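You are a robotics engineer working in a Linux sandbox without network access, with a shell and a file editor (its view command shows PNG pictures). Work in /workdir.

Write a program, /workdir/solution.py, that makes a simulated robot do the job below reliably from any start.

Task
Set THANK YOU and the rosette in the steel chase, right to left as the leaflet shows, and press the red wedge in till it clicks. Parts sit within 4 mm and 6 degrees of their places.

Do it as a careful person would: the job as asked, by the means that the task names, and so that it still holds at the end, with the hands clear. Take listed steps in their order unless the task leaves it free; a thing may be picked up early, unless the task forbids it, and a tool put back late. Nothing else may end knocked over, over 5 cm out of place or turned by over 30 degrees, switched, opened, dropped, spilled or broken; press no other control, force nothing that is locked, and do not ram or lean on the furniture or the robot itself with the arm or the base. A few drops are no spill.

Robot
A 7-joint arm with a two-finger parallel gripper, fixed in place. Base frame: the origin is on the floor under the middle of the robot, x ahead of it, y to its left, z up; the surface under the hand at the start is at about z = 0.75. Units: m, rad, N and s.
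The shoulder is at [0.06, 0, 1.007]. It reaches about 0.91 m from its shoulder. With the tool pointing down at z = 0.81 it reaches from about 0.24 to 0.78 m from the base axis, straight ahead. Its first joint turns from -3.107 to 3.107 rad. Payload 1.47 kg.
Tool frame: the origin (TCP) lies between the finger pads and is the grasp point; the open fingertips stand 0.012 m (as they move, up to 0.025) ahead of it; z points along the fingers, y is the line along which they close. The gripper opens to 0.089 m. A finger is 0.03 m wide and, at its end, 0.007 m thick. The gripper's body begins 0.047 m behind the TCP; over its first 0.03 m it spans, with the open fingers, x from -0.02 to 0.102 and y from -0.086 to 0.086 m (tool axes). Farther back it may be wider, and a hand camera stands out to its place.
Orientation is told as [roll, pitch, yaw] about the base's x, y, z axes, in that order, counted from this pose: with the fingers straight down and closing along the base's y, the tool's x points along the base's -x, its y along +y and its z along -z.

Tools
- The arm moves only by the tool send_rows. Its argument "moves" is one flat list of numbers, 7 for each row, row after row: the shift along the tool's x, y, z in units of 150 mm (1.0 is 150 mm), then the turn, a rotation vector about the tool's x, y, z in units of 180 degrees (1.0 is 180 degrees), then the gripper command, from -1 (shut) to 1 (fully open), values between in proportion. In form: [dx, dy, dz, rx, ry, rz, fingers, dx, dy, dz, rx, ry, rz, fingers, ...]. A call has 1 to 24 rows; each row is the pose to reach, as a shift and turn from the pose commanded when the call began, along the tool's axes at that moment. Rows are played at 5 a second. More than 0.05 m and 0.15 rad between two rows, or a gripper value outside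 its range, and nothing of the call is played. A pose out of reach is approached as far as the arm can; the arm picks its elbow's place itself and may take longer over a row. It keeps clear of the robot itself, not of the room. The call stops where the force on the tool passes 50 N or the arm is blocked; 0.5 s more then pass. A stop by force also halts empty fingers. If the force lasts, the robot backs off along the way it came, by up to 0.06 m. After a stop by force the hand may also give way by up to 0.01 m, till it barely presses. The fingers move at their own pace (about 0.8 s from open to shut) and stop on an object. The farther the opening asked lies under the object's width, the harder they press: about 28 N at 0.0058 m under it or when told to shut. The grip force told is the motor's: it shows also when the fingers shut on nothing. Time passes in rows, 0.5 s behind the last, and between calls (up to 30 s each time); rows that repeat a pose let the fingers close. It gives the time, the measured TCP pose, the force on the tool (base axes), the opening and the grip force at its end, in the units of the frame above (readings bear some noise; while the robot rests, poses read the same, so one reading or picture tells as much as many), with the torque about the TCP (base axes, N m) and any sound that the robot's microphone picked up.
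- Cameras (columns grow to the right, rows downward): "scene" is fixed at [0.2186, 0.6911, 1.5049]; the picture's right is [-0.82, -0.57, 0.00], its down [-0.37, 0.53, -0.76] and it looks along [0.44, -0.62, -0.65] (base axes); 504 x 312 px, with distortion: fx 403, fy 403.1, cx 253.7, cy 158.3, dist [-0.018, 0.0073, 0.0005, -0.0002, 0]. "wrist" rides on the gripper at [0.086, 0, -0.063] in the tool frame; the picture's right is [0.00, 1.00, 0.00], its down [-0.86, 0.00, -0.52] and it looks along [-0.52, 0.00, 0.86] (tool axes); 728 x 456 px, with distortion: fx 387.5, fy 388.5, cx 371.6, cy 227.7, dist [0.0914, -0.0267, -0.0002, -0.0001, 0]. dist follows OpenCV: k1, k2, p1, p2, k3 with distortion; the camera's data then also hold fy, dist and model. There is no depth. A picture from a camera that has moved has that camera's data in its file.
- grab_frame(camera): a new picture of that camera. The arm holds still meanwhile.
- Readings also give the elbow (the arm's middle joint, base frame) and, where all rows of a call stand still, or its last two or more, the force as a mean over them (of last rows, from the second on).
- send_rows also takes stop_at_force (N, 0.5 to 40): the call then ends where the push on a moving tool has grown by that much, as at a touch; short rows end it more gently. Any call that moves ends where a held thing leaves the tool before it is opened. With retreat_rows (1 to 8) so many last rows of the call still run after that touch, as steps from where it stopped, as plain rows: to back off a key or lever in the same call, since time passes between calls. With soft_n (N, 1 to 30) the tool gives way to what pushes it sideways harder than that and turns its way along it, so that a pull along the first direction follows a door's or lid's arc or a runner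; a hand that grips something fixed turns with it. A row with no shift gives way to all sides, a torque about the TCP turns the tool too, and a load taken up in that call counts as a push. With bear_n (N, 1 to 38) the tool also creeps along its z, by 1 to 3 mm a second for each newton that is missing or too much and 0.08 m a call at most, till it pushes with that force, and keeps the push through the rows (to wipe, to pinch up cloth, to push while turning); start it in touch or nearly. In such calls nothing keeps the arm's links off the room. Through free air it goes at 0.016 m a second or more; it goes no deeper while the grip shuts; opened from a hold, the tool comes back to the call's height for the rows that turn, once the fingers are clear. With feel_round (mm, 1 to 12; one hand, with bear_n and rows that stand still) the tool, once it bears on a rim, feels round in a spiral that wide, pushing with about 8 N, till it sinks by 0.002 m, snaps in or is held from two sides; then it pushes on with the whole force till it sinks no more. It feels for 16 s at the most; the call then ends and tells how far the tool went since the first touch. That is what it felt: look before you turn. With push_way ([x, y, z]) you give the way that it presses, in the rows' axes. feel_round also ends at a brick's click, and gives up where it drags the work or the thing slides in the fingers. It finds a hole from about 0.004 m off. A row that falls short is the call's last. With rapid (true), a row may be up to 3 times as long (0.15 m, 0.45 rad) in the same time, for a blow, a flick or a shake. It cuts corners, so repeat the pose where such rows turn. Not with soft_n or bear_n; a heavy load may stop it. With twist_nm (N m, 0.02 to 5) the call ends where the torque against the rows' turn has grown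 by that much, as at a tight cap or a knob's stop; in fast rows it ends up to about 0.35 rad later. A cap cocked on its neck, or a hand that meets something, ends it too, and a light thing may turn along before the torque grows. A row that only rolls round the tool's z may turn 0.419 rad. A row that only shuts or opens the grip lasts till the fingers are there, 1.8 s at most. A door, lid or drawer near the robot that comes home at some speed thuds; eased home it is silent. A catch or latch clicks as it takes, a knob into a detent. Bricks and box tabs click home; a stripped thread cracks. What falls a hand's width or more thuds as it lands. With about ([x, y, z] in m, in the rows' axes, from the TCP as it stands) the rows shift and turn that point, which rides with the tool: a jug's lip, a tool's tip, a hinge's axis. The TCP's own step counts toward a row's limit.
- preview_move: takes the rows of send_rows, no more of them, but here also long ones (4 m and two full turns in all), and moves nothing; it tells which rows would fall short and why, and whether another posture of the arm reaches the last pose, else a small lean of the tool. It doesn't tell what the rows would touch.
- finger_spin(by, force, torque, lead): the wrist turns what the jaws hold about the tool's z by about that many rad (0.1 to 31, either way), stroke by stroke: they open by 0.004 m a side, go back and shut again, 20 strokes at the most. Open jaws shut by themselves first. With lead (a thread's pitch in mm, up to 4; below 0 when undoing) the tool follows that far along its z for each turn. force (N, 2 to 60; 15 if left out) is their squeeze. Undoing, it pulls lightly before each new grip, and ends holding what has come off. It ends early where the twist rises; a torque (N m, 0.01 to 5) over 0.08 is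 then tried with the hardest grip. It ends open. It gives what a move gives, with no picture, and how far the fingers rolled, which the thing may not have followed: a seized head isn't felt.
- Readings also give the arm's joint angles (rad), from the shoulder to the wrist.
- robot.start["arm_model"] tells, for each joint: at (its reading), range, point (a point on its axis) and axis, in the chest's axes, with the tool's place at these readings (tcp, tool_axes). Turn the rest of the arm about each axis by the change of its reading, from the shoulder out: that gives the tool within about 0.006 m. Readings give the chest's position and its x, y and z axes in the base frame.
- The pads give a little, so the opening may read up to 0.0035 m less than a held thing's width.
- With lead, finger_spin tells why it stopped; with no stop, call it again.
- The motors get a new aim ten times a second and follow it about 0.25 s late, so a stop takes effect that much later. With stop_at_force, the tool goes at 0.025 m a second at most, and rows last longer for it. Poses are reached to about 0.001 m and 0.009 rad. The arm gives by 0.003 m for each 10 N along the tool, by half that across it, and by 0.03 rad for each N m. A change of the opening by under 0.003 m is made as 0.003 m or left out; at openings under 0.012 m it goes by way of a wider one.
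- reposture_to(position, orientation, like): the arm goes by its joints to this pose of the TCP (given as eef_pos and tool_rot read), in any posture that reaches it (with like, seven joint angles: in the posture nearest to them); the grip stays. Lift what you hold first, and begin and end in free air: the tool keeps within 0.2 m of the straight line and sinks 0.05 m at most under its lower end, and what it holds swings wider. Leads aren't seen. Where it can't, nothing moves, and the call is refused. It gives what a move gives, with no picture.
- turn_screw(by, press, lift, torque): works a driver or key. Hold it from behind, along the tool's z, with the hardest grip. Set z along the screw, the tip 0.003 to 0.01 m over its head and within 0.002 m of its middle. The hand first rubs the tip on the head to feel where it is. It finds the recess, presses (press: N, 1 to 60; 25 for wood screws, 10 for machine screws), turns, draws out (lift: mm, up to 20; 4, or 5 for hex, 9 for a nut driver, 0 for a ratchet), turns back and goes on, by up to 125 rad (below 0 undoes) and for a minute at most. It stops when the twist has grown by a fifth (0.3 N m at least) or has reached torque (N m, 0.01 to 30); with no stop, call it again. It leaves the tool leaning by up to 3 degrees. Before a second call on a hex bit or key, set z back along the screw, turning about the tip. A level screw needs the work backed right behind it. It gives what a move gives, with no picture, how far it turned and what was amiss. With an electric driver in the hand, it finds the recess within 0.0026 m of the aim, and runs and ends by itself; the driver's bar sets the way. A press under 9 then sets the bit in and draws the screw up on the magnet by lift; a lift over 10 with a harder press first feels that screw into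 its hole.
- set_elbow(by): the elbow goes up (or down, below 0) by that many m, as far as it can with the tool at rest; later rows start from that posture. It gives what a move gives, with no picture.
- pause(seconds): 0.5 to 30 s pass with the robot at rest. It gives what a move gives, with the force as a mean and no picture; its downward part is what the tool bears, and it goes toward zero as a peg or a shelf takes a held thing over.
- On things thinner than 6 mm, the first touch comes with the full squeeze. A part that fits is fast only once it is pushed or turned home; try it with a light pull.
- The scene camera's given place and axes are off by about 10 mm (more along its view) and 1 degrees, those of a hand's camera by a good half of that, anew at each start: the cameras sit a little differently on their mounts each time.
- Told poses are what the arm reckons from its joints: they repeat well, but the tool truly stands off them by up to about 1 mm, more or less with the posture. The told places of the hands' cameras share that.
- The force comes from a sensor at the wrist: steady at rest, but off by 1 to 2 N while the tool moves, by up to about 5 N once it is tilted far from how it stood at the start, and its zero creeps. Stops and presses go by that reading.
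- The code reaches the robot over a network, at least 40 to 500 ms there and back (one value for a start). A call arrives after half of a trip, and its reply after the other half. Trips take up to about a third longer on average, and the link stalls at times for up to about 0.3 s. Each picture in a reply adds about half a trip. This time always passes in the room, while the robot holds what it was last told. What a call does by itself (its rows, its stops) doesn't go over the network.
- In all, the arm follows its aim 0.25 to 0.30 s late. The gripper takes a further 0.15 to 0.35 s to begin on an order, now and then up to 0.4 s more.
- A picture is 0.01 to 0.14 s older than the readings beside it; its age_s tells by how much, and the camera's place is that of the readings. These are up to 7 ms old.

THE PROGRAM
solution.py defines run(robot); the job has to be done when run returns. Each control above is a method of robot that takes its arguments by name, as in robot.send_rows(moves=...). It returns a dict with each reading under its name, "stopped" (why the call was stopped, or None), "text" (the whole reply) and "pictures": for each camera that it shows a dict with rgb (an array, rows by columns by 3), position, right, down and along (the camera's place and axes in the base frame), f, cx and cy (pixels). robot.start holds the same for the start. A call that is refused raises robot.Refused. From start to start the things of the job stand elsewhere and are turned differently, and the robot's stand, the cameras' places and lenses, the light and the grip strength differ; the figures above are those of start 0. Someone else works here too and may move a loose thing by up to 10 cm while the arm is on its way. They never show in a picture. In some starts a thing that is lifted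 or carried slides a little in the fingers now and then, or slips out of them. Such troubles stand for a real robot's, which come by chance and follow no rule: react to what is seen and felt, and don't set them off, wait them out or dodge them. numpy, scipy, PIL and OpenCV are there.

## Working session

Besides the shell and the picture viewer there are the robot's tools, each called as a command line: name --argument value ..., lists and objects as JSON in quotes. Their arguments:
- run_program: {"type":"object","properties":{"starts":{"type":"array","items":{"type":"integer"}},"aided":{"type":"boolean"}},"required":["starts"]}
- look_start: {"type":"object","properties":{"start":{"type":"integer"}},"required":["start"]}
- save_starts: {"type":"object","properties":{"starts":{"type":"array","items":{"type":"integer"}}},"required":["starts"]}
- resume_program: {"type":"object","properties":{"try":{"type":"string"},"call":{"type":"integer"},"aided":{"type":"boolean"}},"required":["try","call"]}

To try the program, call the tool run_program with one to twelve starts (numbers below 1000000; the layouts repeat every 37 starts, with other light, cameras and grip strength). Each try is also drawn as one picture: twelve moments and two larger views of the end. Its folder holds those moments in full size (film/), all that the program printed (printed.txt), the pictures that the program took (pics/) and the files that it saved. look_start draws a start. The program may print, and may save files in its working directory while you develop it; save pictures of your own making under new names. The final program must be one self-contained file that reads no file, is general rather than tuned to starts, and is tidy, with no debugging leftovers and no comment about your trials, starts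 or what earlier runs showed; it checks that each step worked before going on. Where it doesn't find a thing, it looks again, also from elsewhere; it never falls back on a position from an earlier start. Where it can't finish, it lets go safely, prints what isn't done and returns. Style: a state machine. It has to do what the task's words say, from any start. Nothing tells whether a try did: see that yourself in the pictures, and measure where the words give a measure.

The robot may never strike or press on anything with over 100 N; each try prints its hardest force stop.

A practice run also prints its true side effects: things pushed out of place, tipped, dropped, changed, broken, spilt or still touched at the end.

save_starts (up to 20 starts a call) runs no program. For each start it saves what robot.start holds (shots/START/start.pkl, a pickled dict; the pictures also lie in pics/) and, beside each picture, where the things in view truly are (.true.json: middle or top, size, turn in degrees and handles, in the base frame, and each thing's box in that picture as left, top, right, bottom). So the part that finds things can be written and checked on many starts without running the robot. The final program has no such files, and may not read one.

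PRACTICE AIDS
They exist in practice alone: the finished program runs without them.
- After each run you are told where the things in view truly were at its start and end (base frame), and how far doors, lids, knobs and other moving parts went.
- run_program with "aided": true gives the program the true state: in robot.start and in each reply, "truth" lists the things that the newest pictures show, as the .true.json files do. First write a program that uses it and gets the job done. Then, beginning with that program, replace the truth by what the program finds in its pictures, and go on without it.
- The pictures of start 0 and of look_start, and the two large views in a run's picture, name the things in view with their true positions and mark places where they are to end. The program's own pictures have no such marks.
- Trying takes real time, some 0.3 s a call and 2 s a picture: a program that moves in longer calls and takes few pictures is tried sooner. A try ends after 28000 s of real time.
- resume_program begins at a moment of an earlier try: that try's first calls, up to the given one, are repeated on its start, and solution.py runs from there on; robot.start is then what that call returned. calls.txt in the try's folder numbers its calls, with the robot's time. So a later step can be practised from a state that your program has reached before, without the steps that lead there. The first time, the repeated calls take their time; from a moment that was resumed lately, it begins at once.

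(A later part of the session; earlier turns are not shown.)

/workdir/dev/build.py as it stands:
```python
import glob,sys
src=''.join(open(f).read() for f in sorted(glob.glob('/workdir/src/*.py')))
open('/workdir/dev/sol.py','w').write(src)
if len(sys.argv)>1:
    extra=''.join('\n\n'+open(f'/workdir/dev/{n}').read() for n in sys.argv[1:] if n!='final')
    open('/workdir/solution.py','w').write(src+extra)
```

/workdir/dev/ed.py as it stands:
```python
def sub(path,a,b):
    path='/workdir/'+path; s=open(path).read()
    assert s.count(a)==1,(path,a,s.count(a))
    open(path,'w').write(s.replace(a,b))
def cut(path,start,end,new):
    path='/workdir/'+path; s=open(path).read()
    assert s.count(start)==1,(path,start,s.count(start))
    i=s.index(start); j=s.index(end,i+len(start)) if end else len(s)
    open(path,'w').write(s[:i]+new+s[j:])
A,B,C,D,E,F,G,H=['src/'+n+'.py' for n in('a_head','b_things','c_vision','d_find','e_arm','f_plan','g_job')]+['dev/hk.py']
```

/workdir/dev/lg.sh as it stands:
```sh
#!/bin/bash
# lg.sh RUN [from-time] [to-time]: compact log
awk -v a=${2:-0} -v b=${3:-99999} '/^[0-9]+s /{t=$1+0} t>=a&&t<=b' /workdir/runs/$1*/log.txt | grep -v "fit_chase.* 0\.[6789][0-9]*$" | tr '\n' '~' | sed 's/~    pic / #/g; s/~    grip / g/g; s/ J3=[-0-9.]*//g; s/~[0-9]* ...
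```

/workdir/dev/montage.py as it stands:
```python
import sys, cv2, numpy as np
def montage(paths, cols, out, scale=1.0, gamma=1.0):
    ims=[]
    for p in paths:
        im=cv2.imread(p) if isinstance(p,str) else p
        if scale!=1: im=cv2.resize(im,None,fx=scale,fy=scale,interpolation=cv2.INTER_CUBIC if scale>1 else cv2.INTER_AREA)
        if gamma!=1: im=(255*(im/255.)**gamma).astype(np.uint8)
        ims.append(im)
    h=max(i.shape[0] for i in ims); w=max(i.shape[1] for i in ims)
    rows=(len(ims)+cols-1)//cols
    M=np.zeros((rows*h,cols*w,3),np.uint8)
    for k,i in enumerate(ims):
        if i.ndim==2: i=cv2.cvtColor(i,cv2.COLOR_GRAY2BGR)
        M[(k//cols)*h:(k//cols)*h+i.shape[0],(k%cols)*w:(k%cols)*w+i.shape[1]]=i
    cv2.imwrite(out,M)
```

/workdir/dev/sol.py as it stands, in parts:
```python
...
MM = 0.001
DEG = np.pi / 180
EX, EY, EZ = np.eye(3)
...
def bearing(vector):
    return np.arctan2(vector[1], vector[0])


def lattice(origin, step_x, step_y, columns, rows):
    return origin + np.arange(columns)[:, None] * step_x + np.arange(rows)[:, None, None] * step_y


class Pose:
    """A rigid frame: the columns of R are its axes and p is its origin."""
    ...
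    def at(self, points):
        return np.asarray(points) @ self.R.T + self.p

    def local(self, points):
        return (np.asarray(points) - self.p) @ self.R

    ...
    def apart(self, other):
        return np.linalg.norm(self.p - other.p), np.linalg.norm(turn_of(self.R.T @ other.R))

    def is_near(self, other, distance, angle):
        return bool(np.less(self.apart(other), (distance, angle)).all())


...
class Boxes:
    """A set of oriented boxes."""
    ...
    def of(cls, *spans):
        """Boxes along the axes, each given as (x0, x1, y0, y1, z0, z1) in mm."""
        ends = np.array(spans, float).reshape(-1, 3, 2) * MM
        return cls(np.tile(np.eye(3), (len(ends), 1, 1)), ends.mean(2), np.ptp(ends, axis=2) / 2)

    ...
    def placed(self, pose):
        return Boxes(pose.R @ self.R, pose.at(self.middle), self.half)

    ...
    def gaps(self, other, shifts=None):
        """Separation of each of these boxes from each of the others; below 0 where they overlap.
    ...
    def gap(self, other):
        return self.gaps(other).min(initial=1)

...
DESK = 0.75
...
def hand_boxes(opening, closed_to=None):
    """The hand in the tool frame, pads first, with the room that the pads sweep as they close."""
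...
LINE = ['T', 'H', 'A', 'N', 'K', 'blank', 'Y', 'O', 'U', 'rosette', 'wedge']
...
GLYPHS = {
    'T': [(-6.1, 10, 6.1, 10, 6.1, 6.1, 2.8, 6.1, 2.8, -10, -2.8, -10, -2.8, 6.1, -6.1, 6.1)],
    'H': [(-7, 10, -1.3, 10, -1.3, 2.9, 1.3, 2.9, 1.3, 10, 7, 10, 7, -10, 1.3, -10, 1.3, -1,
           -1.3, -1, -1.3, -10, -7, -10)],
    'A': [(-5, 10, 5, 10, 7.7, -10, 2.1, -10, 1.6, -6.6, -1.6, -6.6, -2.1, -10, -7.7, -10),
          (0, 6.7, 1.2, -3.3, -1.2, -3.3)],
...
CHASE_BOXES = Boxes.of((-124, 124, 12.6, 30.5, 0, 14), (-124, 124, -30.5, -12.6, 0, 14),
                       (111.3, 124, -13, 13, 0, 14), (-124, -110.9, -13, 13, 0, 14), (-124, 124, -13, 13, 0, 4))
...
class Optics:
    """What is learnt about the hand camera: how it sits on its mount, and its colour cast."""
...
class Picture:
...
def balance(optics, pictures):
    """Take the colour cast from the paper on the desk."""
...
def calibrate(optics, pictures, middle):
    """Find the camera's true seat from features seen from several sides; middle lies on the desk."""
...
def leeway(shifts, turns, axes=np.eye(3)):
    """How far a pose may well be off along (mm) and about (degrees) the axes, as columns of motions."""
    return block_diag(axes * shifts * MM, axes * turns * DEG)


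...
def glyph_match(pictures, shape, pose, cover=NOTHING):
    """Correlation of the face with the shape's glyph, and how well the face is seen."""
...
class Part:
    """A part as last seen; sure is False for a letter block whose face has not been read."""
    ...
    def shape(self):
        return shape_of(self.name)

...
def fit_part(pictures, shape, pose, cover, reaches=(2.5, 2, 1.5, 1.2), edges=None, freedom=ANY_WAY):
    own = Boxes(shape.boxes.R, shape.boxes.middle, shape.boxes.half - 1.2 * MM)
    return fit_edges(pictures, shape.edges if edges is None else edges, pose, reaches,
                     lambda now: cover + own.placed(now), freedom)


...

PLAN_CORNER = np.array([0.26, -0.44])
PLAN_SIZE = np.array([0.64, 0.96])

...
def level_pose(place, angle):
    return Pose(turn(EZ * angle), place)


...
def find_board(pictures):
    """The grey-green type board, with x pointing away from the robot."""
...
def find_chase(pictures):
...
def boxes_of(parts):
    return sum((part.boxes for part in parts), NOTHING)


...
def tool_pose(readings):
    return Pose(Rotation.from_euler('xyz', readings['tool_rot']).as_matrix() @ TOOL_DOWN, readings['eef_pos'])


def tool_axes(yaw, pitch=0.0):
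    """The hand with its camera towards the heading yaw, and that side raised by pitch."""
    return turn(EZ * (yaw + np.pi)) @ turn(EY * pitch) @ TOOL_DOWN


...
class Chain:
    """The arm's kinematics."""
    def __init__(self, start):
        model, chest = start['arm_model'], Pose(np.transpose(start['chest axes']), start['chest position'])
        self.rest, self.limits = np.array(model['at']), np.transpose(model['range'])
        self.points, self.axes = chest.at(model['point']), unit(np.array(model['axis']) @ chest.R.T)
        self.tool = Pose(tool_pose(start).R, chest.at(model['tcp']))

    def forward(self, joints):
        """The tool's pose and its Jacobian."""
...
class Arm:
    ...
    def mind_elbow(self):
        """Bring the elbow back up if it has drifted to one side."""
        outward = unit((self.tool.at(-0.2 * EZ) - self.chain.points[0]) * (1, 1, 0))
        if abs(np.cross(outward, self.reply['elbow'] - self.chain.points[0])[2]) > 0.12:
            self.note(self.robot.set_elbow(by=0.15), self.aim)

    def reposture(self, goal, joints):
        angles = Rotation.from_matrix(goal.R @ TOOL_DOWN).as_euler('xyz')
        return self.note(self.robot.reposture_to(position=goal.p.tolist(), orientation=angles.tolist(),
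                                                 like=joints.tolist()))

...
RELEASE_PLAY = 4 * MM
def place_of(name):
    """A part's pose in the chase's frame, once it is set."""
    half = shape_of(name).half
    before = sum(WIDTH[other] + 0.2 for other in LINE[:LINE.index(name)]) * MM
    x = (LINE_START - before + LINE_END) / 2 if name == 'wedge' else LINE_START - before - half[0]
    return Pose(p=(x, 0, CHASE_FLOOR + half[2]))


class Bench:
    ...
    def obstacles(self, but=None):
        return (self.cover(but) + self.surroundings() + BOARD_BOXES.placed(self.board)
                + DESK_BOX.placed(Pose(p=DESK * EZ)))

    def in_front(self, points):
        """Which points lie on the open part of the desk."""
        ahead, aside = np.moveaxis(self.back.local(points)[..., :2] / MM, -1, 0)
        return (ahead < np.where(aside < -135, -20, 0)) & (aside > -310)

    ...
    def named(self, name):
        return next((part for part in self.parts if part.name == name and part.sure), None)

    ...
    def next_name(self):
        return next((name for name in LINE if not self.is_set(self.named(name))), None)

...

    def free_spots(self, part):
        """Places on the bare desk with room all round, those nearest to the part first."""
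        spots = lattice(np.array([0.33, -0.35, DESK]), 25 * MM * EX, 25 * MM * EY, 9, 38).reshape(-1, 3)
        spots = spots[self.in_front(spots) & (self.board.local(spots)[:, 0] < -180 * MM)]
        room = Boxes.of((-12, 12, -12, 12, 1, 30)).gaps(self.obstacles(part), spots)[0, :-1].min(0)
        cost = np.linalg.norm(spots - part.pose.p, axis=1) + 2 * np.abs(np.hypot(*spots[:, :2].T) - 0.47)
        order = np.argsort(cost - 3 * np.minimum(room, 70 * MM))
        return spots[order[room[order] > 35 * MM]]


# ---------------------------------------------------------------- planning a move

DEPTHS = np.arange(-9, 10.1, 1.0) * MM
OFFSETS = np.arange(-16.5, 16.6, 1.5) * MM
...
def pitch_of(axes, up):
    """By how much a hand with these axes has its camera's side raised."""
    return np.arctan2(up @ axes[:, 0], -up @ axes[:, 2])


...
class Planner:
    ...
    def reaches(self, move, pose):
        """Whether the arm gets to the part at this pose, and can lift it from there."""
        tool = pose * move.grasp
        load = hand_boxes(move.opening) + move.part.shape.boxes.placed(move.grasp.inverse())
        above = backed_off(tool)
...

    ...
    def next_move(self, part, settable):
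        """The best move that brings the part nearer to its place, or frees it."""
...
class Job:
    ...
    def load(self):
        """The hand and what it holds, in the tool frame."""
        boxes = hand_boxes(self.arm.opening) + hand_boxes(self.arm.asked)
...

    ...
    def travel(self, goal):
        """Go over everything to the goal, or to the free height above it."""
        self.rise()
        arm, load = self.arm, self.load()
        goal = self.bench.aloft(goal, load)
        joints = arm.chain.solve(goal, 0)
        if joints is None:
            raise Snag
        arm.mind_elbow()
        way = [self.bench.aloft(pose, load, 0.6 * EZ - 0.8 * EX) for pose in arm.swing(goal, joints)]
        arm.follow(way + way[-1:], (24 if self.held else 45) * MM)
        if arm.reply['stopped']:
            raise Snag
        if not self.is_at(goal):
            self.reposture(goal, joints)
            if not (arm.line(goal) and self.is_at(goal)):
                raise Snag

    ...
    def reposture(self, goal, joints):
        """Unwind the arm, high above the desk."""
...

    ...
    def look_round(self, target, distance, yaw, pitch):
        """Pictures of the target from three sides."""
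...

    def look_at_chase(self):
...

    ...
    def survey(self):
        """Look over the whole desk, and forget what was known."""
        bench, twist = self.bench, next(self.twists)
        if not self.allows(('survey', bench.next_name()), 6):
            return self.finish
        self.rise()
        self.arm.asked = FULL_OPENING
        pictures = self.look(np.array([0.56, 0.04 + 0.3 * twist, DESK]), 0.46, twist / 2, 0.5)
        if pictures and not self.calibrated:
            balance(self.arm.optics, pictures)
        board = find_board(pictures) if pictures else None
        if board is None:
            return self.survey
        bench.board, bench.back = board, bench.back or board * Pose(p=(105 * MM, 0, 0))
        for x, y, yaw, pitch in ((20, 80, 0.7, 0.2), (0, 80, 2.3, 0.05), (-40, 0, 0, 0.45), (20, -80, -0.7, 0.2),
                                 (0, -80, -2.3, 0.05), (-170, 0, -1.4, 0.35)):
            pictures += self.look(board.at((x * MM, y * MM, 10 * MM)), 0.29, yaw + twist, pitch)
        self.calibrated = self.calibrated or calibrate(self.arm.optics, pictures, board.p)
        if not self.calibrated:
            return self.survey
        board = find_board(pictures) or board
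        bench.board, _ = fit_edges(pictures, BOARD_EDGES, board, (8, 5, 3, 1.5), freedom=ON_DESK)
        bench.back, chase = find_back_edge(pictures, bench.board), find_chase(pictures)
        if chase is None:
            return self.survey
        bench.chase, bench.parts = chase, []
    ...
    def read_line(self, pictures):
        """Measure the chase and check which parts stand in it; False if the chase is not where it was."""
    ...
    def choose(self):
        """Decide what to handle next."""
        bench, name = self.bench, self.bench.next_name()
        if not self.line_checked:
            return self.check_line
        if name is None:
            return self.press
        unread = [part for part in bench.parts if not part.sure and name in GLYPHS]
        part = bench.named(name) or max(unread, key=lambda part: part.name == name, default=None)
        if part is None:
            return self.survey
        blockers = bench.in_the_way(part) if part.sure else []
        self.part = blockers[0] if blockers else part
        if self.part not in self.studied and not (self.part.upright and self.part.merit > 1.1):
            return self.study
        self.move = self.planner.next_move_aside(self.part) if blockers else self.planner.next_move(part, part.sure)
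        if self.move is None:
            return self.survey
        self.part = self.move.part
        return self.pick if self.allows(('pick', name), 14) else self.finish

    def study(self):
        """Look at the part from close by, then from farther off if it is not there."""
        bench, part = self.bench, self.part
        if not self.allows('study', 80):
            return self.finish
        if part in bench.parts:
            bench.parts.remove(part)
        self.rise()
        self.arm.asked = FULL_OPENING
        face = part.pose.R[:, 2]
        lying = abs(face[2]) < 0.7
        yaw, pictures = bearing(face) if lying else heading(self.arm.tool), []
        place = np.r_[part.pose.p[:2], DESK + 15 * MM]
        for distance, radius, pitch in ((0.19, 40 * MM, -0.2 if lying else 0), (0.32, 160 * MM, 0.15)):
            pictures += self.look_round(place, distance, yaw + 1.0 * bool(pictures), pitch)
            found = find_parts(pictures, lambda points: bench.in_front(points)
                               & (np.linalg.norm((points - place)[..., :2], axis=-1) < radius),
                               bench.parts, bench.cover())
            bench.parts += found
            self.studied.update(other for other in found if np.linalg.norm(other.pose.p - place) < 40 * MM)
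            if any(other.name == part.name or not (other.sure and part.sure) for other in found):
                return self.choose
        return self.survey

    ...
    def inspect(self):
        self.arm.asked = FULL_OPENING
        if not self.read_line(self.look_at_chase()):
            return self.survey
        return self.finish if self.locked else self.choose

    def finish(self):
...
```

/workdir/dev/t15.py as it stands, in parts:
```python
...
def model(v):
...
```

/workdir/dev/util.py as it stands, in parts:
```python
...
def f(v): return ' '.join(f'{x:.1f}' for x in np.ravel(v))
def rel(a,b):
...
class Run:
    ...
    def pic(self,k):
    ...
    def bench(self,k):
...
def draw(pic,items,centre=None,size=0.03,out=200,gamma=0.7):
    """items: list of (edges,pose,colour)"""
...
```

View /workdir/dev/a.png

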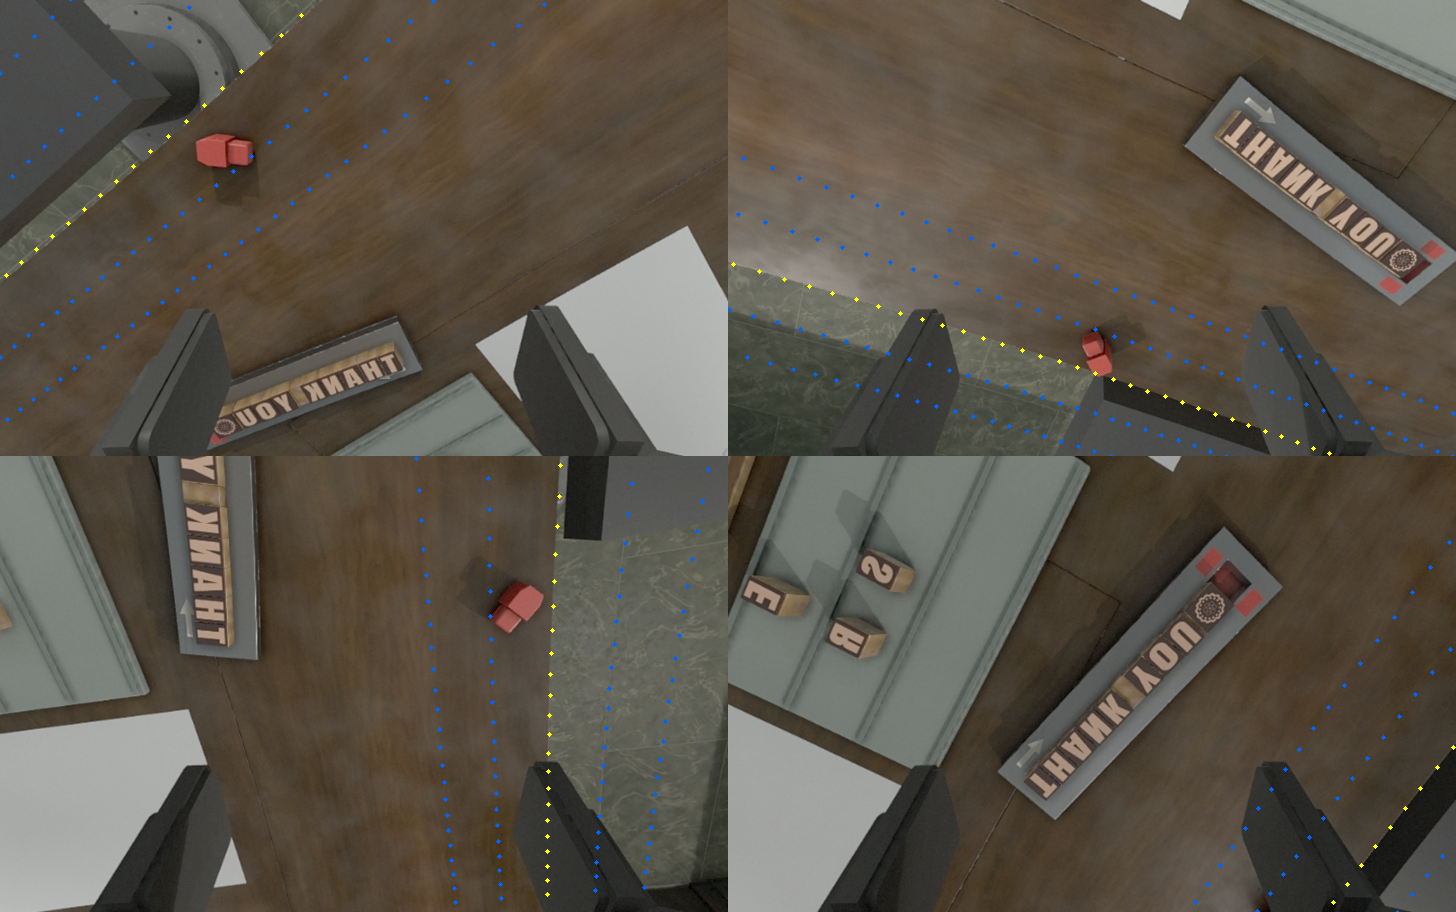

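```bash
cd /workdir/dev; cat > t24.py <<'E'
from util import *
import sys
R=Run((23,55)); b=R.bench(60); ch=Chain(R.start); part=b.named('wedge')
pl=Planner(b,ch); m=pl.next_move(part,True); up=m.goal.R[2].round()
pitch=pitch_of(m.grasp.R,up); print(pitch/DEG)
hand,obs=hand_boxes(m.width+2*RELEASE_PLAY),b.obstacles(part)[:-1]
for x in np.arange(0.33,0.49,0.025):
    row=''
    for y in np.arange(-0.35,0.5,0.025):
        spot=np.array([x,y,DESK]); c='.'
        for aside in np.array([75,-75,100,-100,45,-45])*DEG:
            goal=Pose(tool_axes(bearing(spot)+aside,pitch)@m.grasp.R.T,spot+0.018*EZ)
            g=hand.placed(goal*m.grasp).gap(obs)>10*MM
            r=pl.reaches(m,goal)
            if g and r: c='#'; break
            if r: c='o'
        row+=c
    print(f'{x:.3f}',row)
print(f(b.free_spots(part)[:12,:2]*1e3))
E
python3 t24.py; grep -h " to [0-9]" /workdir/runs/02[013]_*/log.txt | sed 's/.* to //; s/ up.*pitch / /; s/ tip.*//' | awk '{print int($1), $4}' | sed 's/ .*>/ /' | awk '{p=($2>30)?"steep":"flat"; print $1,p}' | sort | uniq -c
```

```text
67.50000000000003
0.330 ##############ooo#################
0.355 ##################################
0.380 ###############ooo################
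0.405 #########ooooooooooooo############
0.430 #########ooooooooooooooo##########
0.455 ooooooo##ooooooooooooooooo########
0.480 oooooooo#ooooooooooooooooo########
455.0 -75.0 455.0 -100.0 455.0 -50.0 430.0 -75.0 430.0 -100.0 455.0 -125.0 355.0 300.0 380.0 275.0 355.0 275.0 430.0 -50.0 405.0 -75.0 355.0 250.0
      5 355 steep
      2 380 flat
      8 380 steep
      5 405 flat
      9 405 steep
      6 430 flat
     19 430 steep
     11 455 flat
     14 455 steep
```

```bash
cd /workdir/dev; tail -22 ../runs/023_start138/log.txt | cut -c1-150; cat > t25.py <<'E'
from util import *
R=Run((23,138)); n=len(R.log)
ims=[]
for ks in ((55,56),(67,68),(n-2,n-1)):
    P=[R.pic(k) for k in ks]; b=R.bench(ks[0]); chase=b.chase
    line=[Part(name, chase*place_of(name)) for name in LINE]
    o=''
    for part in line[:-1]:
        nb=boxes_of(x for x in line[:-1] if x is not part); cover=CHASE_BOXES[:4].placed(chase)+nb
        pose,s=fit_part(P,part.shape,part.pose,cover,(4,3,2,1.5,1.2),part.shape.edges,leeway((2,2,1),3))
        if part.name in GLYPHS: o+=f' {part.name} s{s:.2f} g{glyph_match(P,part.shape,pose,cover)[0]:.2f}/{glyph_match(P,part.shape,pose*level_pose((0,0,0),np.pi),cover)[0]:.2f}'
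        if part.name=='H':
            print(rel(part.pose,pose))
            ims+=[draw(p,[(part.shape.edges,pose,(0,255,0))],pose.p,0.035,260) for p in P]
    print(o)
cv2.imwrite('a.png',np.hstack(ims))
E
python3 t25.py
```

```text
629s choose wedge J3=2.0
629s press wedge J3=2.0
    grip 0.0 -> 0.0
    STOP row 14: FORCE heard None at 470.7 150.0 814.3 F -0.4 -0.5 2.0 w 0.0
    STOP row 13: FORCE heard snap at 469.9 149.5 813.2 F -2.5 -0.8 5.3 w 0.0
643s inspect wedge J3=1.1
    pic 78
    ELBOW 1.9 -> 2.6 1.9 s 0.1 -0.1 0.3 / -0.0 -0.4 0.1
    pic 79
      fit_chase -1.0 -2.7 0.0 / 0.0 0.0 -0.3 0.61
      T m0.55 @474.0 -53.0 765.5 t1 y-88 [true T d3.0 t0 y-88]
      A m0.44 @472.2 -13.2 765.5 t0 y-88 [true A d3.0 t0 y-88]
      N m0.47 @471.7 7.4 765.5 t0 y-88 [true N d2.4 t0 y92]
      K m0.45 @471.0 27.5 765.6 t0 y-87 [true K d2.8 t0 y-88]
      blank m0.52 @471.0 41.9 763.8 t0 y-87 [true blank d0.9 t0 y-88]
      Y m0.43 @469.8 59.9 765.7 t1 y-88 [true Y d3.2 t0 y-88]
      O m0.45 @469.5 80.0 765.5 t0 y-88 [true O d1.2 t0 y-88]
      U m0.48 @469.4 100.8 765.5 t0 y-88 [true U d1.9 t0 y-88]
      rosette m0.54 @468.0 124.6 765.6 t1 y-88 [true rosette d1.6 t0 y92]
      wedge m0.50 @466.7 149.4 771.9 t0 y-88 [true wedge d2.7 t0 y92]
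660s finish wedge J3=2.6
t=661 pics=80 cpu=77 survey=1 elbow=2 pick=13 align=11 insert=12 check_set=11 study=5 slid=2 park=2 exc=1 recover=1 press=1 heard snap=1 ALL SET
0.3 -0.8 0.4 / -0.0 -0.2 -0.1
 T s0.65 g0.94/0.71 H s0.59 g0.95/0.92 A s0.58 g0.97/0.70 N s0.60 g0.96/0.97 K s0.68 g0.97/0.55 Y s0.64 g0.98/0.43 O s0.66 g0.98/0.98 U s0.71 g0.98/0.81 rosette s0.73 g0.87/0.87
0.4 -0.2 0.1 / 0.4 -0.3 0.2
 T s0.62 g0.90/0.69 H s0.54 g0.89/0.86 A s0.53 g0.95/0.68 N s0.53 g0.94/0.94 K s0.64 g0.94/0.48 Y s0.57 g0.94/0.42 O s0.59 g0.96/0.96 U s0.61 g0.96/0.76 rosette s0.64 g0.82/0.82
0.6 -2.4 0.3 / 0.9 0.0 0.1
 T s0.51 g0.67/0.52 H s0.46 g0.55/0.52 A s0.39 g0.68/0.52 N s0.42 g0.64/0.62 K s0.46 g0.70/0.23 Y s0.38 g0.76/0.41 O s0.43 g0.71/0.70 U s0.41 g0.68/0.56 rosette s0.53 g0.67/0.67
```

View /workdir/dev/a.png

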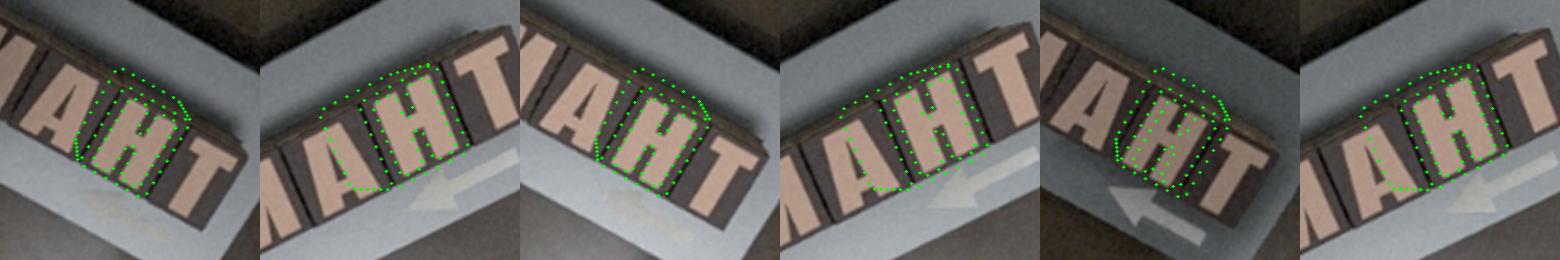

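```bash
cd /workdir; for d in runs/02[0-3]_*; do m=$(grep -o "J3=[-0-9.]*" $d/log.txt | cut -c4- | tr -d - | sort -n | tail -1); n=$(grep -o "J3=[-0-9.]*" $d/log.txt | cut -c4- | tr -d - | awk '$1>1.4' | wc -l); r=$(grep -c REPOSTURE $d/log.txt); echo -n "${d#runs/0}:$m/$n/$r "; done; echo; grep -l REPOSTURE runs/*/log.txt; grep -E "J3|ELBOW" runs/023_start138/log.txt | sed -n '/^4[0-9][0-9]s/,$p' | grep -v choose | tr '\n' ';' | cut -c1-1500; grep -h ELBOW runs/02[0-3]_*/log.txt | awk '{print $2,$4}' | sort -n | uniq -c | awk '{printf "%s>%s(%s) ",$2,$3,$1}'
```

```text
20_start11:1.1/0/0 20_start14:1.3/0/0 20_start15:0.8/0/0 20_start16:1.4/0/0 20_start17:1.1/0/0 20_start18:2.4/6/0 20_start20:1.2/0/0 20_start21:1.2/0/0 20_start22:1.3/0/0 20_start23:1.0/0/0 20_start3:0.9/0/0 20_start4:0.3/0/0 21_start25:1.5/4/0 21_start26:1.3/0/0 21_start27:1.4/0/0 21_start28:0.8/0/0 21_start29:0.7/0/0 21_start30:1.7/5/0 21_start31:1.1/0/0 21_start32:1.1/0/0 21_start33:0.8/0/0 21_start36:2.6/6/0 21_start4:0.6/0/0 22_start41:1.7/4/0 22_start47:1.2/0/0 22_start49:1.2/0/0 22_start51:1.6/1/0 22_start55:1.1/0/0 22_start57:1.4/0/0 22_start65:1.5/2/0 22_start66:1.0/0/0 23_start1047:1.6/4/0 23_start1148:0.9/0/0 23_start138:2.6/6/0 23_start239:1.0/0/0 23_start340:0.9/0/0 23_start441:0.5/0/0 23_start542:1.1/0/0 23_start55:0.7/0/0 23_start643:1.3/0/0 23_start744:1.1/0/0 23_start845:1.0/0/0 23_start946:1.2/0/0 
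runs/016_start1/log.txt
runs/017_start0/log.txt
runs/017_start11/log.txt
runs/017_start2/log.txt
runs/018_start11/log.txt
404s check_set U J3=0.3;406s pick rosette J3=0.3;415s align rosette J3=0.2;424s insert rosette J3=-0.0;436s check_set rosette J3=-0.0;437s check_line rosette J3=-0.0;449s study wedge J3=0.3;463s pick wedge J3=0.6;481s park wedge J3=0.2;485s recover wedge J3=0.1;488s study wedge J3=0.1;517s check_line wedge J3=-0.3;533s study wedge J3=0.8;548s pick wedge J3=1.0;563s park wedge J3=0.5;578s pick wedge J3=0.9;597s align wedge J3=1.2;605s insert wedge J3=1.8;615s insert wedge J3=2.0;627s check_set wedge J3=2.0;629s press wedge J3=2.0;643s inspect wedge J3=1.1;    ELBOW 1.9 -> 2.6 1.9 s 0.1 -0.1 0.3 / -0.0 -0.4 0.1;660s finish wedge J3=2.6;
-1.2>-0.7(1) -1.1>-0.4(1) -1.1>-0.5(1) -1.1>-0.7(2) -1.1>-0.8(1) -1.0>-0.1(1) -1.0>-0.4(1) -1.0>-0.5(3) -1.0>-0.7(1) -0.9>-0.5(3) -0.8>-0.4(1) -0.8>-0.5(1) -0.7>-0.3(3) -0.6>-0.0(1) -0.6>-0.4(1) 0.6>0.1(1) 0.7>0.3(1) 0.8>0.2(1) 0.8>0.3(1) 1.0>0.6(1) 1.1>0.1(1) 1.1>0.2(1) 1.1>0.3(1) 1.1>0.4(3) 1.1>0.5(2) 1.1>0.6(3) 1.1>0.7(1) 1.1>0.8(1) 1.2>0.1(1) 1.2>0.2(1) 1.2>0.3(1) 1.2>0.4(1) 1.2>0.6(1) 1.3>0.4(1) 1.3>0.7(1) 1.3>0.8(1) 1.3>0.9(1) 1.3>1.0(4) 1.3>1.1(2) 1.4>0.4(1) 1.4>0.9(1) 1.4>1.1(1) 1.5>1.3(2) 1.5>1.4(2) 1.6>1.3(1) 1.6>1.7(1) 1.9>2.6(1) 2.0>2.7(1) 
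```

```bash
cd /workdir/dev; cat > /tmp/e.py <<'E'
from ed import *
sub(D,'''PLAN_CORNER = np.array([0.26, -0.44])
PLAN_SIZE = np.array([0.64, 0.96])''','''PLAN_CORNER = np.array([0.18, -0.44])
PLAN_SIZE = np.array([0.72, 1.0])''')
cut(F,'''    def free_spots(self, part):''','''

# ---------------------------------------------------------------- planning''','''    def free_spots(self, part):
        """Places on the bare desk with room all round; first those near the part and far from the desk's edge."""
        spots = lattice(np.array([0.33, -0.35, DESK]), 25 * MM * EX, 25 * MM * EY, 9, 33).reshape(-1, 3)
        spots = spots[self.in_front(spots) & (self.board.local(spots)[:, 0] < -180 * MM)]
        room = Boxes.of((-12, 12, -12, 12, 1, 30)).gaps(self.obstacles(part), spots)[0, :-1].min(0)
        cost = (np.linalg.norm(spots - part.pose.p, axis=1) + 2 * np.abs(np.hypot(*spots[:, :2].T) - 0.47)
                + 5 * np.maximum(-210 * MM - self.board.local(spots)[:, 0], 0) - 3 * np.minimum(room, 70 * MM))
        order = np.argsort(cost)
        return spots[order[room[order] > 35 * MM]]
''')
sub(G,'''        arm.mind_elbow()
''','''        if abs(arm.joints[2]) > np.pi / 2 and not self.held:
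            self.reposture(goal, joints)
        arm.mind_elbow()
''')
sub(G,'''        self.calibrated = self.calibrated or calibrate(''','''        if bench.chase:
            for y in (-170, 170):
                pictures += self.look_round(board.at((-290 * MM, y * MM, 0)), 0.36, twist, 0.15)
        self.calibrated = self.calibrated or calibrate(''')
sub(G,'''        """Look over the whole desk, and forget what was known."""''','''        """Look over the desk and forget what was known; any later survey takes in the desk's front, too."""''')
sub(G,'''        if not self.line_checked:
            return self.check_line
''','''        if self.locked:
            return self.finish
        if not self.line_checked:
            return self.check_line
''')
sub(G,'''        if not self.read_line(self.look_at_chase()):
            return self.survey
        return self.finish if self.locked else self.choose
''','''        complete = self.read_line(self.look_at_chase()) and self.bench.next_name() is None
        return self.choose if complete else self.survey
''')
sub(G,'''(0.32, 160 * MM, 0.15)''','''(0.32, 200 * MM, 0.15)''')
E
PYTHONPATH=. python3 /tmp/e.py; python3 build.py; cat t21.py; python3 t24.py | tail -1
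```

```text
# replay the first survey of each run
from util import *
import glob,sys
from multiprocessing import Pool
def one(d):
    try: R=Run(d); b=R.bench(9)
    except Exception as e: return ''
    P=[R.pic(k) for k in range(9)]; b.parts=[]; b.back=find_back_edge(P[:7],b.board); t=time.time()
    b.parts=find_parts(P,b.in_front,[],b.cover())
    return d[-11:]+f' {time.time()-t:.0f}s '+report(b.parts,R.truth(8))
with Pool(2) as p:
    for o in p.imap(one,[d for a in sys.argv[1:] for d in sorted(glob.glob('/workdir/runs/'+a))]): print(o,flush=True)
455.0 -75.0 455.0 -100.0 455.0 -50.0 430.0 -75.0 430.0 -100.0 455.0 -125.0 430.0 -50.0 430.0 -125.0 405.0 -75.0 405.0 -100.0 430.0 350.0 430.0 325.0
```

```bash
cd /workdir/dev; cat > t26.py <<'E'
from util import *
import glob,sys
from multiprocessing import Pool
def one(d):
    try: R=Run(d); b=R.bench(9)
    except Exception as e: return d+' nolog'
    P=[R.pic(k) for k in range(7)]
    o=Optics(); e=R.log[0]; p0=Picture(dict(e['data'],rgb=P[0].raw),Pose(*e['tool']),e['opening'],o); balance(o,[p0])
    b0,b1,c=find_board([p0]),find_board(P),find_chase(P)
    ok=b0 and b1 and c and b0.is_near(b.board,0.03,0.15) and b1.is_near(b.board,0.012,0.06) and c.is_near(b.chase,0.003,0.02)
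    return '.' if ok else f"\n{d} {b0 and rel(b0,b.board)} {b1 and rel(b1,b.board)} {c and rel(c,b.chase)}\n"
with Pool(4) as p:
    for o in p.imap(one,[d for a in sys.argv[1:] for d in sorted(glob.glob('/workdir/runs/'+a))]): print(o,end='',flush=True)
E
nproc; OMP_NUM_THREADS=1 python3 t26.py '02[0-3]*'; grep -n "recover\|park" /workdir/runs/023_start55/calls.txt | head -3; awk '$0~/^ *[0-9]+/' /workdir/runs/023_start55/calls.txt | grep -n "52[0-9]\.\|51[0-9]\." | cut -c1-160
```

```text
2
.........../workdir/runs/020_start4 nolog...............................276:276 510.6 s send_rows
277:277 512.1 s send_rows
278:278 513.6 s send_rows
279:279 514.8 s send_rows
280:280 519.6 s send_rows
281:281 522.6 s send_rows
282:282 524.3 s pause
283:283 525.6 s send_rows
284:284 529.2 s send_rows
285:285 529.4 s grab_frame
```

```bash
cd /workdir/dev; python3 build.py hk.py
```

```text
(no output)
```

resume_program --try "023_start55" --call 283 --aided true

```text
start 55: the program ran to its end; ended at 844 s after 124 calls; force stops 0; side effects: none; picture: runs/024_start55/film.png
truly, at the start (base frame, m): steel chase middle [0.447, 0.137, 0.757], turned 77.0 degrees; letter t block middle [0.619, 0.299, 0.765], turned 152.0 degrees; letter h block middle [0.693, 0.152, 0.77], turned -90.0 degrees; letter a block middle [0.693, 0.256, 0.77], turned -90.0 degrees; letter n block middle [0.693, 0.048, 0.77], turned -90.0 degrees; letter k block middle [0.693, 0.1, 0.77], turned -90.0 degrees; blank space block middle [0.642, 0.05, 0.768], turned 149.0 degrees; letter y block middle [0.581, 0.256, 0.77], turned -90.0 degrees; letter o block middle [0.685, -0.003, 0.762], turned -176.0 degrees; letter u block middle [0.591, 0.032, 0.77], turned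 -137.0 degrees; rosette block middle [0.631, 0.247, 0.77], turned 133.0 degrees; locking wedge middle [0.572, 0.08, 0.768], turned 76.0 degrees
truly, at the end (base frame, m): steel chase middle [0.447, 0.137, 0.757], turned 77.0 degrees; letter t block middle [0.471, 0.236, 0.766], turned 77.0 degrees; letter h block middle [0.466, 0.218, 0.766], turned 77.0 degrees; letter a block middle [0.461, 0.198, 0.766], turned 77.0 degrees; letter n block middle [0.456, 0.178, 0.766], turned -103.0 degrees; letter k block middle [0.452, 0.159, 0.766], turned 77.0 degrees; blank space block middle [0.449, 0.143, 0.764], turned 77.0 degrees; letter y block middle [0.444, 0.127, 0.766], turned 77.0 degrees; letter o block middle [0.44, 0.107, 0.766], turned 77.0 degrees; letter u block middle [0.435, 0.087, 0.766], turned 77.0 degrees; rosette block middle [0.429, 0.063, 0.766], turned -103.0 degrees; locking wedge middle [0.235, 0.252, 0.762], turned 137.0 degrees; letter s block middle [0.637, 0.152, 0.77], turned -90.0 degrees; invoice middle [0.603, -0.081, 0.75], its own corners [[0.497, -0.008, 0.75], [0.499, -0.156, 0.75], [0.709, -0.154, 0.75], [0.707, -0.006, 0.75]], 100% lying open; type board middle [0.637, 0.152, 0.755], turned -90.0 degrees; letter r block middle [0.637, 0.204, 0.77], turned -90.0 degrees
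truly, parts that move: red ink pad lid turns from 0 (shut) to 125 (open) degrees: -0 at the start, -0 to -0 on the way, -0 at the end; phrase stamp wheel turns from 0 (shut) to 270 (open) degrees: 0 at the start, 0 to 0 on the way, 0 at the end
Not done: not seen set in the chase: T, H, A, N, K, blank, Y, O, U, rosette, wedge.
Not done: the wedge has not clicked home.
t=844 pics=21 cpu=8 survey=7 reposture=16 elbow=9 short=15 exc=6 recover=6 OFF: wedge 164.7 232.4 -9.8 y60 t90
```

```bash
cd /workdir; head -30 runs/024_start55/log.txt | cut -c1-420; python3 - <<'E'
import pickle
s=pickle.load(open('/workdir/runs/024_start55/log.pkl','rb'))['start']; print(s.keys()); print(s['arm_model']['at'],s['joint angles'],s['arm_model']['tcp'],s['eef_pos'],s['arm_model'].get('tool_axes'))
E
```

```text
526s survey  J3=0.4
    pic 0
    pic 1
    REPOSTURE from [ 1.354 -0.459 -1.119  2.557 -0.387  0.176 -0.195]
    ELBOW 1.9 -> 1.6 1.6 s -0.1 -0.4 0.7 / 0.1 -0.2 0.1
    pic 2
    ELBOW 1.2 -> 0.6 1.8 s 0.3 -0.2 0.2 / 0.0 0.0 0.0
    pic 3
    SHORT -4.2 67.4 -13.3 / -47.3 -6.3 71.9 [-0.12   1.061  0.572  0.421  0.274  2.056 -2.011] ['out of reach, approached as far as the arm can: row 6 (row 6: the arm is stretched; short by 0.007 m and 0.122 rad)']
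    REPOSTURE from [-0.321  0.405  0.386  1.457  0.515  1.763 -2.316]
    SHORT -3.0 9.6 -1.5 / -0.1 0.0 -0.3 [ 0.213  1.145  0.602  0.391  2.201 -1.607 -1.74 ] ['out of reach, approached as far as the arm can: row 6 (row 6: joint 6 at its end (1 is at the shoulder); short by 0.009 m and 0.0 rad)']
  EXC Snag  [('survey', 1580), ('look', 1538), ('travel', 1515)]
578s recover  J3=0.6
578s survey  J3=0.6
    pic 4
    REPOSTURE from [-2.508  0.691  2.896  2.52  -0.489  0.651  0.504]
    ELBOW -1.3 -> -1.4 1.6 s 0.1 0.4 -0.8 / 0.0 0.0 0.0
    pic 5
    REPOSTURE from [ 1.717 -0.782 -1.426  2.232 -0.342  0.764 -0.913]
    SHORT 66.3 -78.4 5.0 / 2.4 1.2 -4.7 [ 0.588  1.136 -0.682  0.408 -2.388 -1.609  0.717] ['out of reach, approached as far as the arm can: row 4 (row 4: joint 6 at its end (1 is at the shoulder); short by 0.014 m and 0.017 rad)']
    REPOSTURE from [ 0.88   0.63  -0.703  1.295 -2.581 -1.311  0.522]
    SHORT 32.1 -40.0 -11.4 / -0.0 -0.1 0.0 [ 0.56   1.035 -0.52   0.541 -2.665 -1.658  0.796] ['out of reach, approached as far as the arm can: row 3 (row 3: joint 6 at its end (1 is at the shoulder); short by 0.016 m and 0.0 rad)']
  EXC Snag  [('survey', 1580), ('look', 1538), ('travel', 1515)]
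620s recover  J3=-0.5
620s survey  J3=-0.5
    SHORT -13.8 -479.7 -225.9 / 101.6 -1.5 -69.3 [ 0.534  1.072 -0.517  0.463 -2.628 -1.667  0.808] ['out of reach, approached as far as the arm can: row 1 (row 1: joint 6 at its end (1 is at the shoulder); short by 0.02 m and 0.07 rad)']
    REPOSTURE from [ 0.71   0.696 -0.532  1.134 -2.742 -1.407  0.714]
    pic 6
    ELBOW -0.7 -> -0.2 2.4 s -0.3 -0.0 0.3 / -0.0 -0.1 -0.0
    pic 7
dict_keys(['stopped', 'text', 'time_s', 'eef_pos', 'tool_rot', 'contact_force', 'mean force', 'torque', 'grip_width', 'grip_force', 'joint angles', 'elbow', "joints allow a turn about the tool's z of", 'chest position', 'chest axes', 'truth', 'arm_model'])
[1.02294, 0.05934, 0.02601, 1.60518, -0.00192, 1.47672, -2.09282] [1.016, 0.48, 0.365, 2.162, -1.143, 1.539, 2.714] [0.3068, 0.428, 0.0877] [0.3346, 0.3148, 0.8321] [[-1.0, -0.0002, -0.0004], [-0.0002, 1.0, 0.0001], [0.0004, 0.0001, -1.0]]
```

```bash
cd /workdir/dev; cat > /tmp/e.py <<'E'
from ed import *
sub(E,'''        self.tool = Pose(tool_pose(start).R, chest.at(model['tcp']))''','''        self.tool = chest * Pose(np.transpose(model['tool_axes']), model['tcp'])''')
E
PYTHONPATH=. python3 /tmp/e.py; python3 build.py hk.py; cat > t27.py <<'E'
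from util import *
for d in sorted(glob.glob('/workdir/runs/02[34]*'))[-7:]:
    R=pickle.load(open(d+'/log.pkl','rb')); s=R['start']; ch=Chain(s)
    e=[ch.forward(l['joints'])[0].apart(Pose(*l['tool'])) for l in R['log']]
    print(d[-12:],np.round(s['arm_model']['tool_axes'],4).tolist(),rel(ch.tool,tool_pose(s)),np.max(e,0))
E
python3 t27.py
```

```text
023_start542 [[-1.0, -0.0004, -0.0024], [-0.0004, 1.0, -0.0016], [0.0024, -0.0016, -1.0]] -0.1 0.1 0.1 / 0.0 0.0 0.0 [0.002 0.003]
/023_start55 [[-1.0, -0.0002, -0.0004], [-0.0002, 1.0, 0.0001], [0.0004, 0.0001, -1.0]] -0.2 -0.0 0.0 / 0.0 0.0 -0.0 [0.002 0.005]
023_start643 [[-1.0, -0.0013, 0.0017], [-0.0013, 1.0, -0.0001], [-0.0017, -0.0001, -1.0]] -0.2 -0.1 -0.3 / -0.0 0.0 -0.1 [0.001 0.003]
023_start744 [[-1.0, -0.0023, -0.0001], [-0.0023, 1.0, 0.0013], [0.0001, 0.0013, -1.0]] -0.2 0.2 -0.1 / -0.0 0.0 0.0 [0.001 0.003]
023_start845 [[-1.0, 0.0008, 0.0002], [0.0008, 1.0, 0.0016], [-0.0002, 0.0016, -1.0]] 0.0 0.3 0.0 / -0.0 -0.0 -0.0 [0.002 0.004]
023_start946 [[-1.0, 0.0014, 0.0002], [0.0014, 1.0, -0.0001], [-0.0002, -0.0001, -1.0]] 0.1 -0.0 -0.1 / -0.0 -0.0 0.0 [0.001 0.003]
/024_start55 [[-1.0, -0.0002, -0.0004], [-0.0002, 1.0, 0.0001], [0.0004, 0.0001, -1.0]] -27.9 -113.3 262.6 / 82.7 26.1 -123.8 [0.001 0.004]
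```

resume_program --try "023_start55" --call 283 --aided true

```text
start 55: the program ran to its end; ended at 769 s after 112 calls; force stops 0; side effects: none; picture: runs/025_start55/film.png
truly, at the start (base frame, m): steel chase middle [0.447, 0.137, 0.757], turned 77.0 degrees; letter t block middle [0.619, 0.299, 0.765], turned 152.0 degrees; letter h block middle [0.693, 0.152, 0.77], turned -90.0 degrees; letter a block middle [0.693, 0.256, 0.77], turned -90.0 degrees; letter n block middle [0.693, 0.048, 0.77], turned -90.0 degrees; letter k block middle [0.693, 0.1, 0.77], turned -90.0 degrees; blank space block middle [0.642, 0.05, 0.768], turned 149.0 degrees; letter y block middle [0.581, 0.256, 0.77], turned -90.0 degrees; letter o block middle [0.685, -0.003, 0.762], turned -176.0 degrees; letter u block middle [0.591, 0.032, 0.77], turned -137.0 degrees; rosette block middle [0.631, 0.247, 0.77], turned 133.0 degrees; locking wedge middle [0.572, 0.08, 0.768], turned 76.0 degrees
truly, at the end (base frame, m): steel chase middle [0.447, 0.137, 0.757], turned 77.0 degrees; letter t block middle [0.471, 0.236, 0.766], turned 77.0 degrees; letter h block middle [0.466, 0.218, 0.766], turned 77.0 degrees; letter a block middle [0.461, 0.198, 0.766], turned 77.0 degrees; letter n block middle [0.456, 0.178, 0.766], turned -103.0 degrees; letter k block middle [0.452, 0.159, 0.766], turned 77.0 degrees; blank space block middle [0.449, 0.143, 0.764], turned 77.0 degrees; letter y block middle [0.444, 0.127, 0.766], turned 77.0 degrees; letter o block middle [0.44, 0.107, 0.766], turned 77.0 degrees; letter u block middle [0.435, 0.087, 0.766], turned 77.0 degrees; rosette block middle [0.429, 0.063, 0.766], turned -103.0 degrees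; locking wedge middle [0.424, 0.039, 0.772], turned 76.0 degrees; letter s block middle [0.637, 0.152, 0.77], turned -90.0 degrees; type board middle [0.637, 0.152, 0.755], turned -90.0 degrees; letter r block middle [0.637, 0.204, 0.77], turned -90.0 degrees; invoice middle [0.603, -0.081, 0.75], its own corners [[0.497, -0.008, 0.75], [0.499, -0.156, 0.75], [0.709, -0.154, 0.75], [0.707, -0.006, 0.75]], 100% lying open
truly, parts that move: red ink pad lid turns from 0 (shut) to 125 (open) degrees: -0 at the start, -0 to -0 on the way, -0 at the end; phrase stamp wheel turns from 0 (shut) to 270 (open) degrees: 0 at the start, 0 to 0 on the way, 0 at the end
t=769 pics=34 cpu=42 survey=2 elbow=3 study=1 pick=2 park=1 align=1 insert=1 check_set=1 press=1 heard snap=1 ALL SET
```

```bash
cd /workdir; dev/lg.sh 025_start55 | grep -vE "^ (T|H|A|N|K|Y|O|U|R|S|E|rosette|blank) m" | cut -c1-260
```

```text
526s survey  #0 #1 #2 #3 #4 #5 #6 #7 #8
 chase 447.2 137.6 750.0 76.7 [0.447, 0.137, 0.757] 77.0 back 112.5 0.0 0.0
 cpu 14
568s survey  #9 #10 #11 #12 #13 #14 #15 #16
 ELBOW -0.6 -> -0.3 1.7 s -0.2 -0.2 -0.0 / 0.0 0.1 0.0 #17
 ELBOW -0.7 -> -0.2 1.9 s -0.1 0.2 -0.2 / -0.1 -0.0 -0.0 #18
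 ELBOW -0.5 -> -0.3 1.6 s -0.1 -0.1 0.2 / 0.1 -0.0 0.0 #19 #20 #21 #22 #23
 wedge m0.99 @235.1 253.3 762.1 t90 y-44 [true wedge d1.4 t90 y137]
 chase 447.3 137.4 750.0 76.6 [0.447, 0.137, 0.757] 77.0 back 112.5 -0.0 0.0
 cpu 20
652s study wedge #24 #25 #26
 wedge m1.15 @234.9 252.9 761.9 t90 y137 [true wedge d0.9 t90 y137]
 cpu 4
 move wedge m1.15 @234.9 252.9 761.9 t90 y137 [true wedge d0.9 t90 y137] to 430.0 350.0 767.8 up 0.0 0.0 1.0 cost 10.3 w 20/29 pitch -22>68 tip -0.0 0.0 2.0
681s pick wedge #27
 fit_again wedge m0.79 @234.8 252.8 761.9 t90 y138 [true wedge d0.8 t90 y137] 0.1 0.0 -0.2 / -0.0 1.0 0.0 g0.0 -> 20.0
698s park wedge g28.0 -> 28.1
 move wedge m0.00 @430.0 350.0 767.8 t0 y54 [true T d121.2 t0 y77] sets cost 2.7 w 16/25 pitch 0>0 tip 0.0 0.0 -7.0
714s pick wedge #28
 fit_again wedge m0.82 @429.7 349.9 767.8 t0 y54 [true wedge d0.3 t0 y54] -0.2 0.2 0.0 / -0.0 -0.0 -0.3 g0.0 -> 16.1
728s align wedge #29
 fit_held wedge m0.78 @423.2 40.5 822.8 t0 y77 [true wedge d0.6 t0 y77] -0.0 0.0 0.1 / -0.0 0.2 0.0
736s insert wedge #30
 fit_held wedge m0.80 @423.8 39.7 798.7 t1 y77 [true wedge d0.4 t0 y77] -0.1 -0.0 0.1 / 0.0 0.6 0.0 g24.1 -> 23.9
749s check_set wedge g50.0 -> 49.9 #31
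 fit_in_line wedge m0.81 @423.8 39.1 772.1 t0 y76 [true wedge d0.9 t0 y76] -0.8 -0.1 0.3 / -0.2 -0.0 -0.2
751s press wedge g0.0 -> 0.0
 STOP row 13: FORCE heard snap at 424.8 39.2 814.5 F -1.3 -0.3 1.2 w 0.0
759s inspect wedge #32 #33
 wedge m0.75 @423.8 39.0 771.7 t1 y77 [true wedge d0.4 t0 y76]
767s finish wedge
t=769 pics=34 cpu=42 survey=2 elbow=3 study=1 pick=2 park=1 align=1 insert=1 check_set=1 press=1 heard snap=1 ALL SET
```

```bash
cd /workdir/dev; cat > t28.py <<'E'
from util import *
for d in sorted(glob.glob('/workdir/runs/0[12][0-9]*')):
    try: L=pickle.load(open(d+'/log.pkl','rb'))['log']
    except Exception: continue
    if not L or 'truth' not in L[0] or 'state' not in L[0] or not isinstance(L[0]['state'],str): continue
    held=set(); o=[]
    for k in range(1,len(L)):
        a,b=L[k-1]['truth'],L[k]['truth']
        if L[k-1]['state']=='pick' and L[k-1].get('part'): held.add(L[k-1]['part'][0])
        for n in a:
            if 'centre' in a[n] and n not in held:
                m=np.linalg.norm(np.subtract(a[n]['centre'],b[n]['centre']))
                if m>0.012: o.append(f"{n} {m*1e3:.0f}mm @pic{k} {L[k]['state']}")
    if o: print(d[-12:],o[:6])
E
python3 t28.py; cd ..; dev/lg.sh 023_start542 | grep -B8 -A1 -E "^[0-9]{2,}s survey" | cut -c1-200
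```

```text
s/016_start1 ['N 76mm @pic43 pick']
s/017_start0 ['O 15mm @pic55 pick', 'stamped sheet 17mm @pic55 pick']
/018_start24 ['rosette 31mm @pic48 pick']
/019_start11 ['H 30mm @pic16 pick']
/021_start26 ['K 31mm @pic25 pick']
/021_start32 ['hinged ink pad 139mm @pic65 study', 'hinged ink pad 139mm @pic67 study']
/021_start36 ['hinged ink pad 139mm @pic65 study', 'hinged ink pad 139mm @pic67 study', 'hinged ink pad 139mm @pic77 study', 'hinged ink pad 139mm @pic79 study', 'hinged ink pad 139mm @pic89 study', 'hinged ink pad 139mm @pic91 study']
/022_start41 ['T 30mm @pic9 pick']
/022_start57 ['wedge 31mm @pic100 study']
171s insert A #19
 fit_held A m1.04 @484.3 -74.1 779.8 t0 y-107 [true A d1.8 t0 y-107] -0.0 0.2 0.3 / 0.0 -0.2 0.0 g31.9 -> 32.1
182s check_set A g50.0 -> 50.0 #20
 fit_in_line A m0.81 @482.9 -80.4 765.4 t0 y-106 [true A d1.8 t0 y-107] 0.6 -0.1 -0.2 / 0.0 -0.3 -0.0
184s study N #21 #22 #23
 N? m0.55 @791.7 -97.5 766.3 t112 y-12 [true N d3.3 t74 y1]
 cpu 4
 cpu 5
199s survey N #24 #25 #26 #27 #28 #29 #30 #31 #32
 T m0.76 @472.6 -117.5 765.2 t1 y-107 [true T d2.7 t0 y-107]
```

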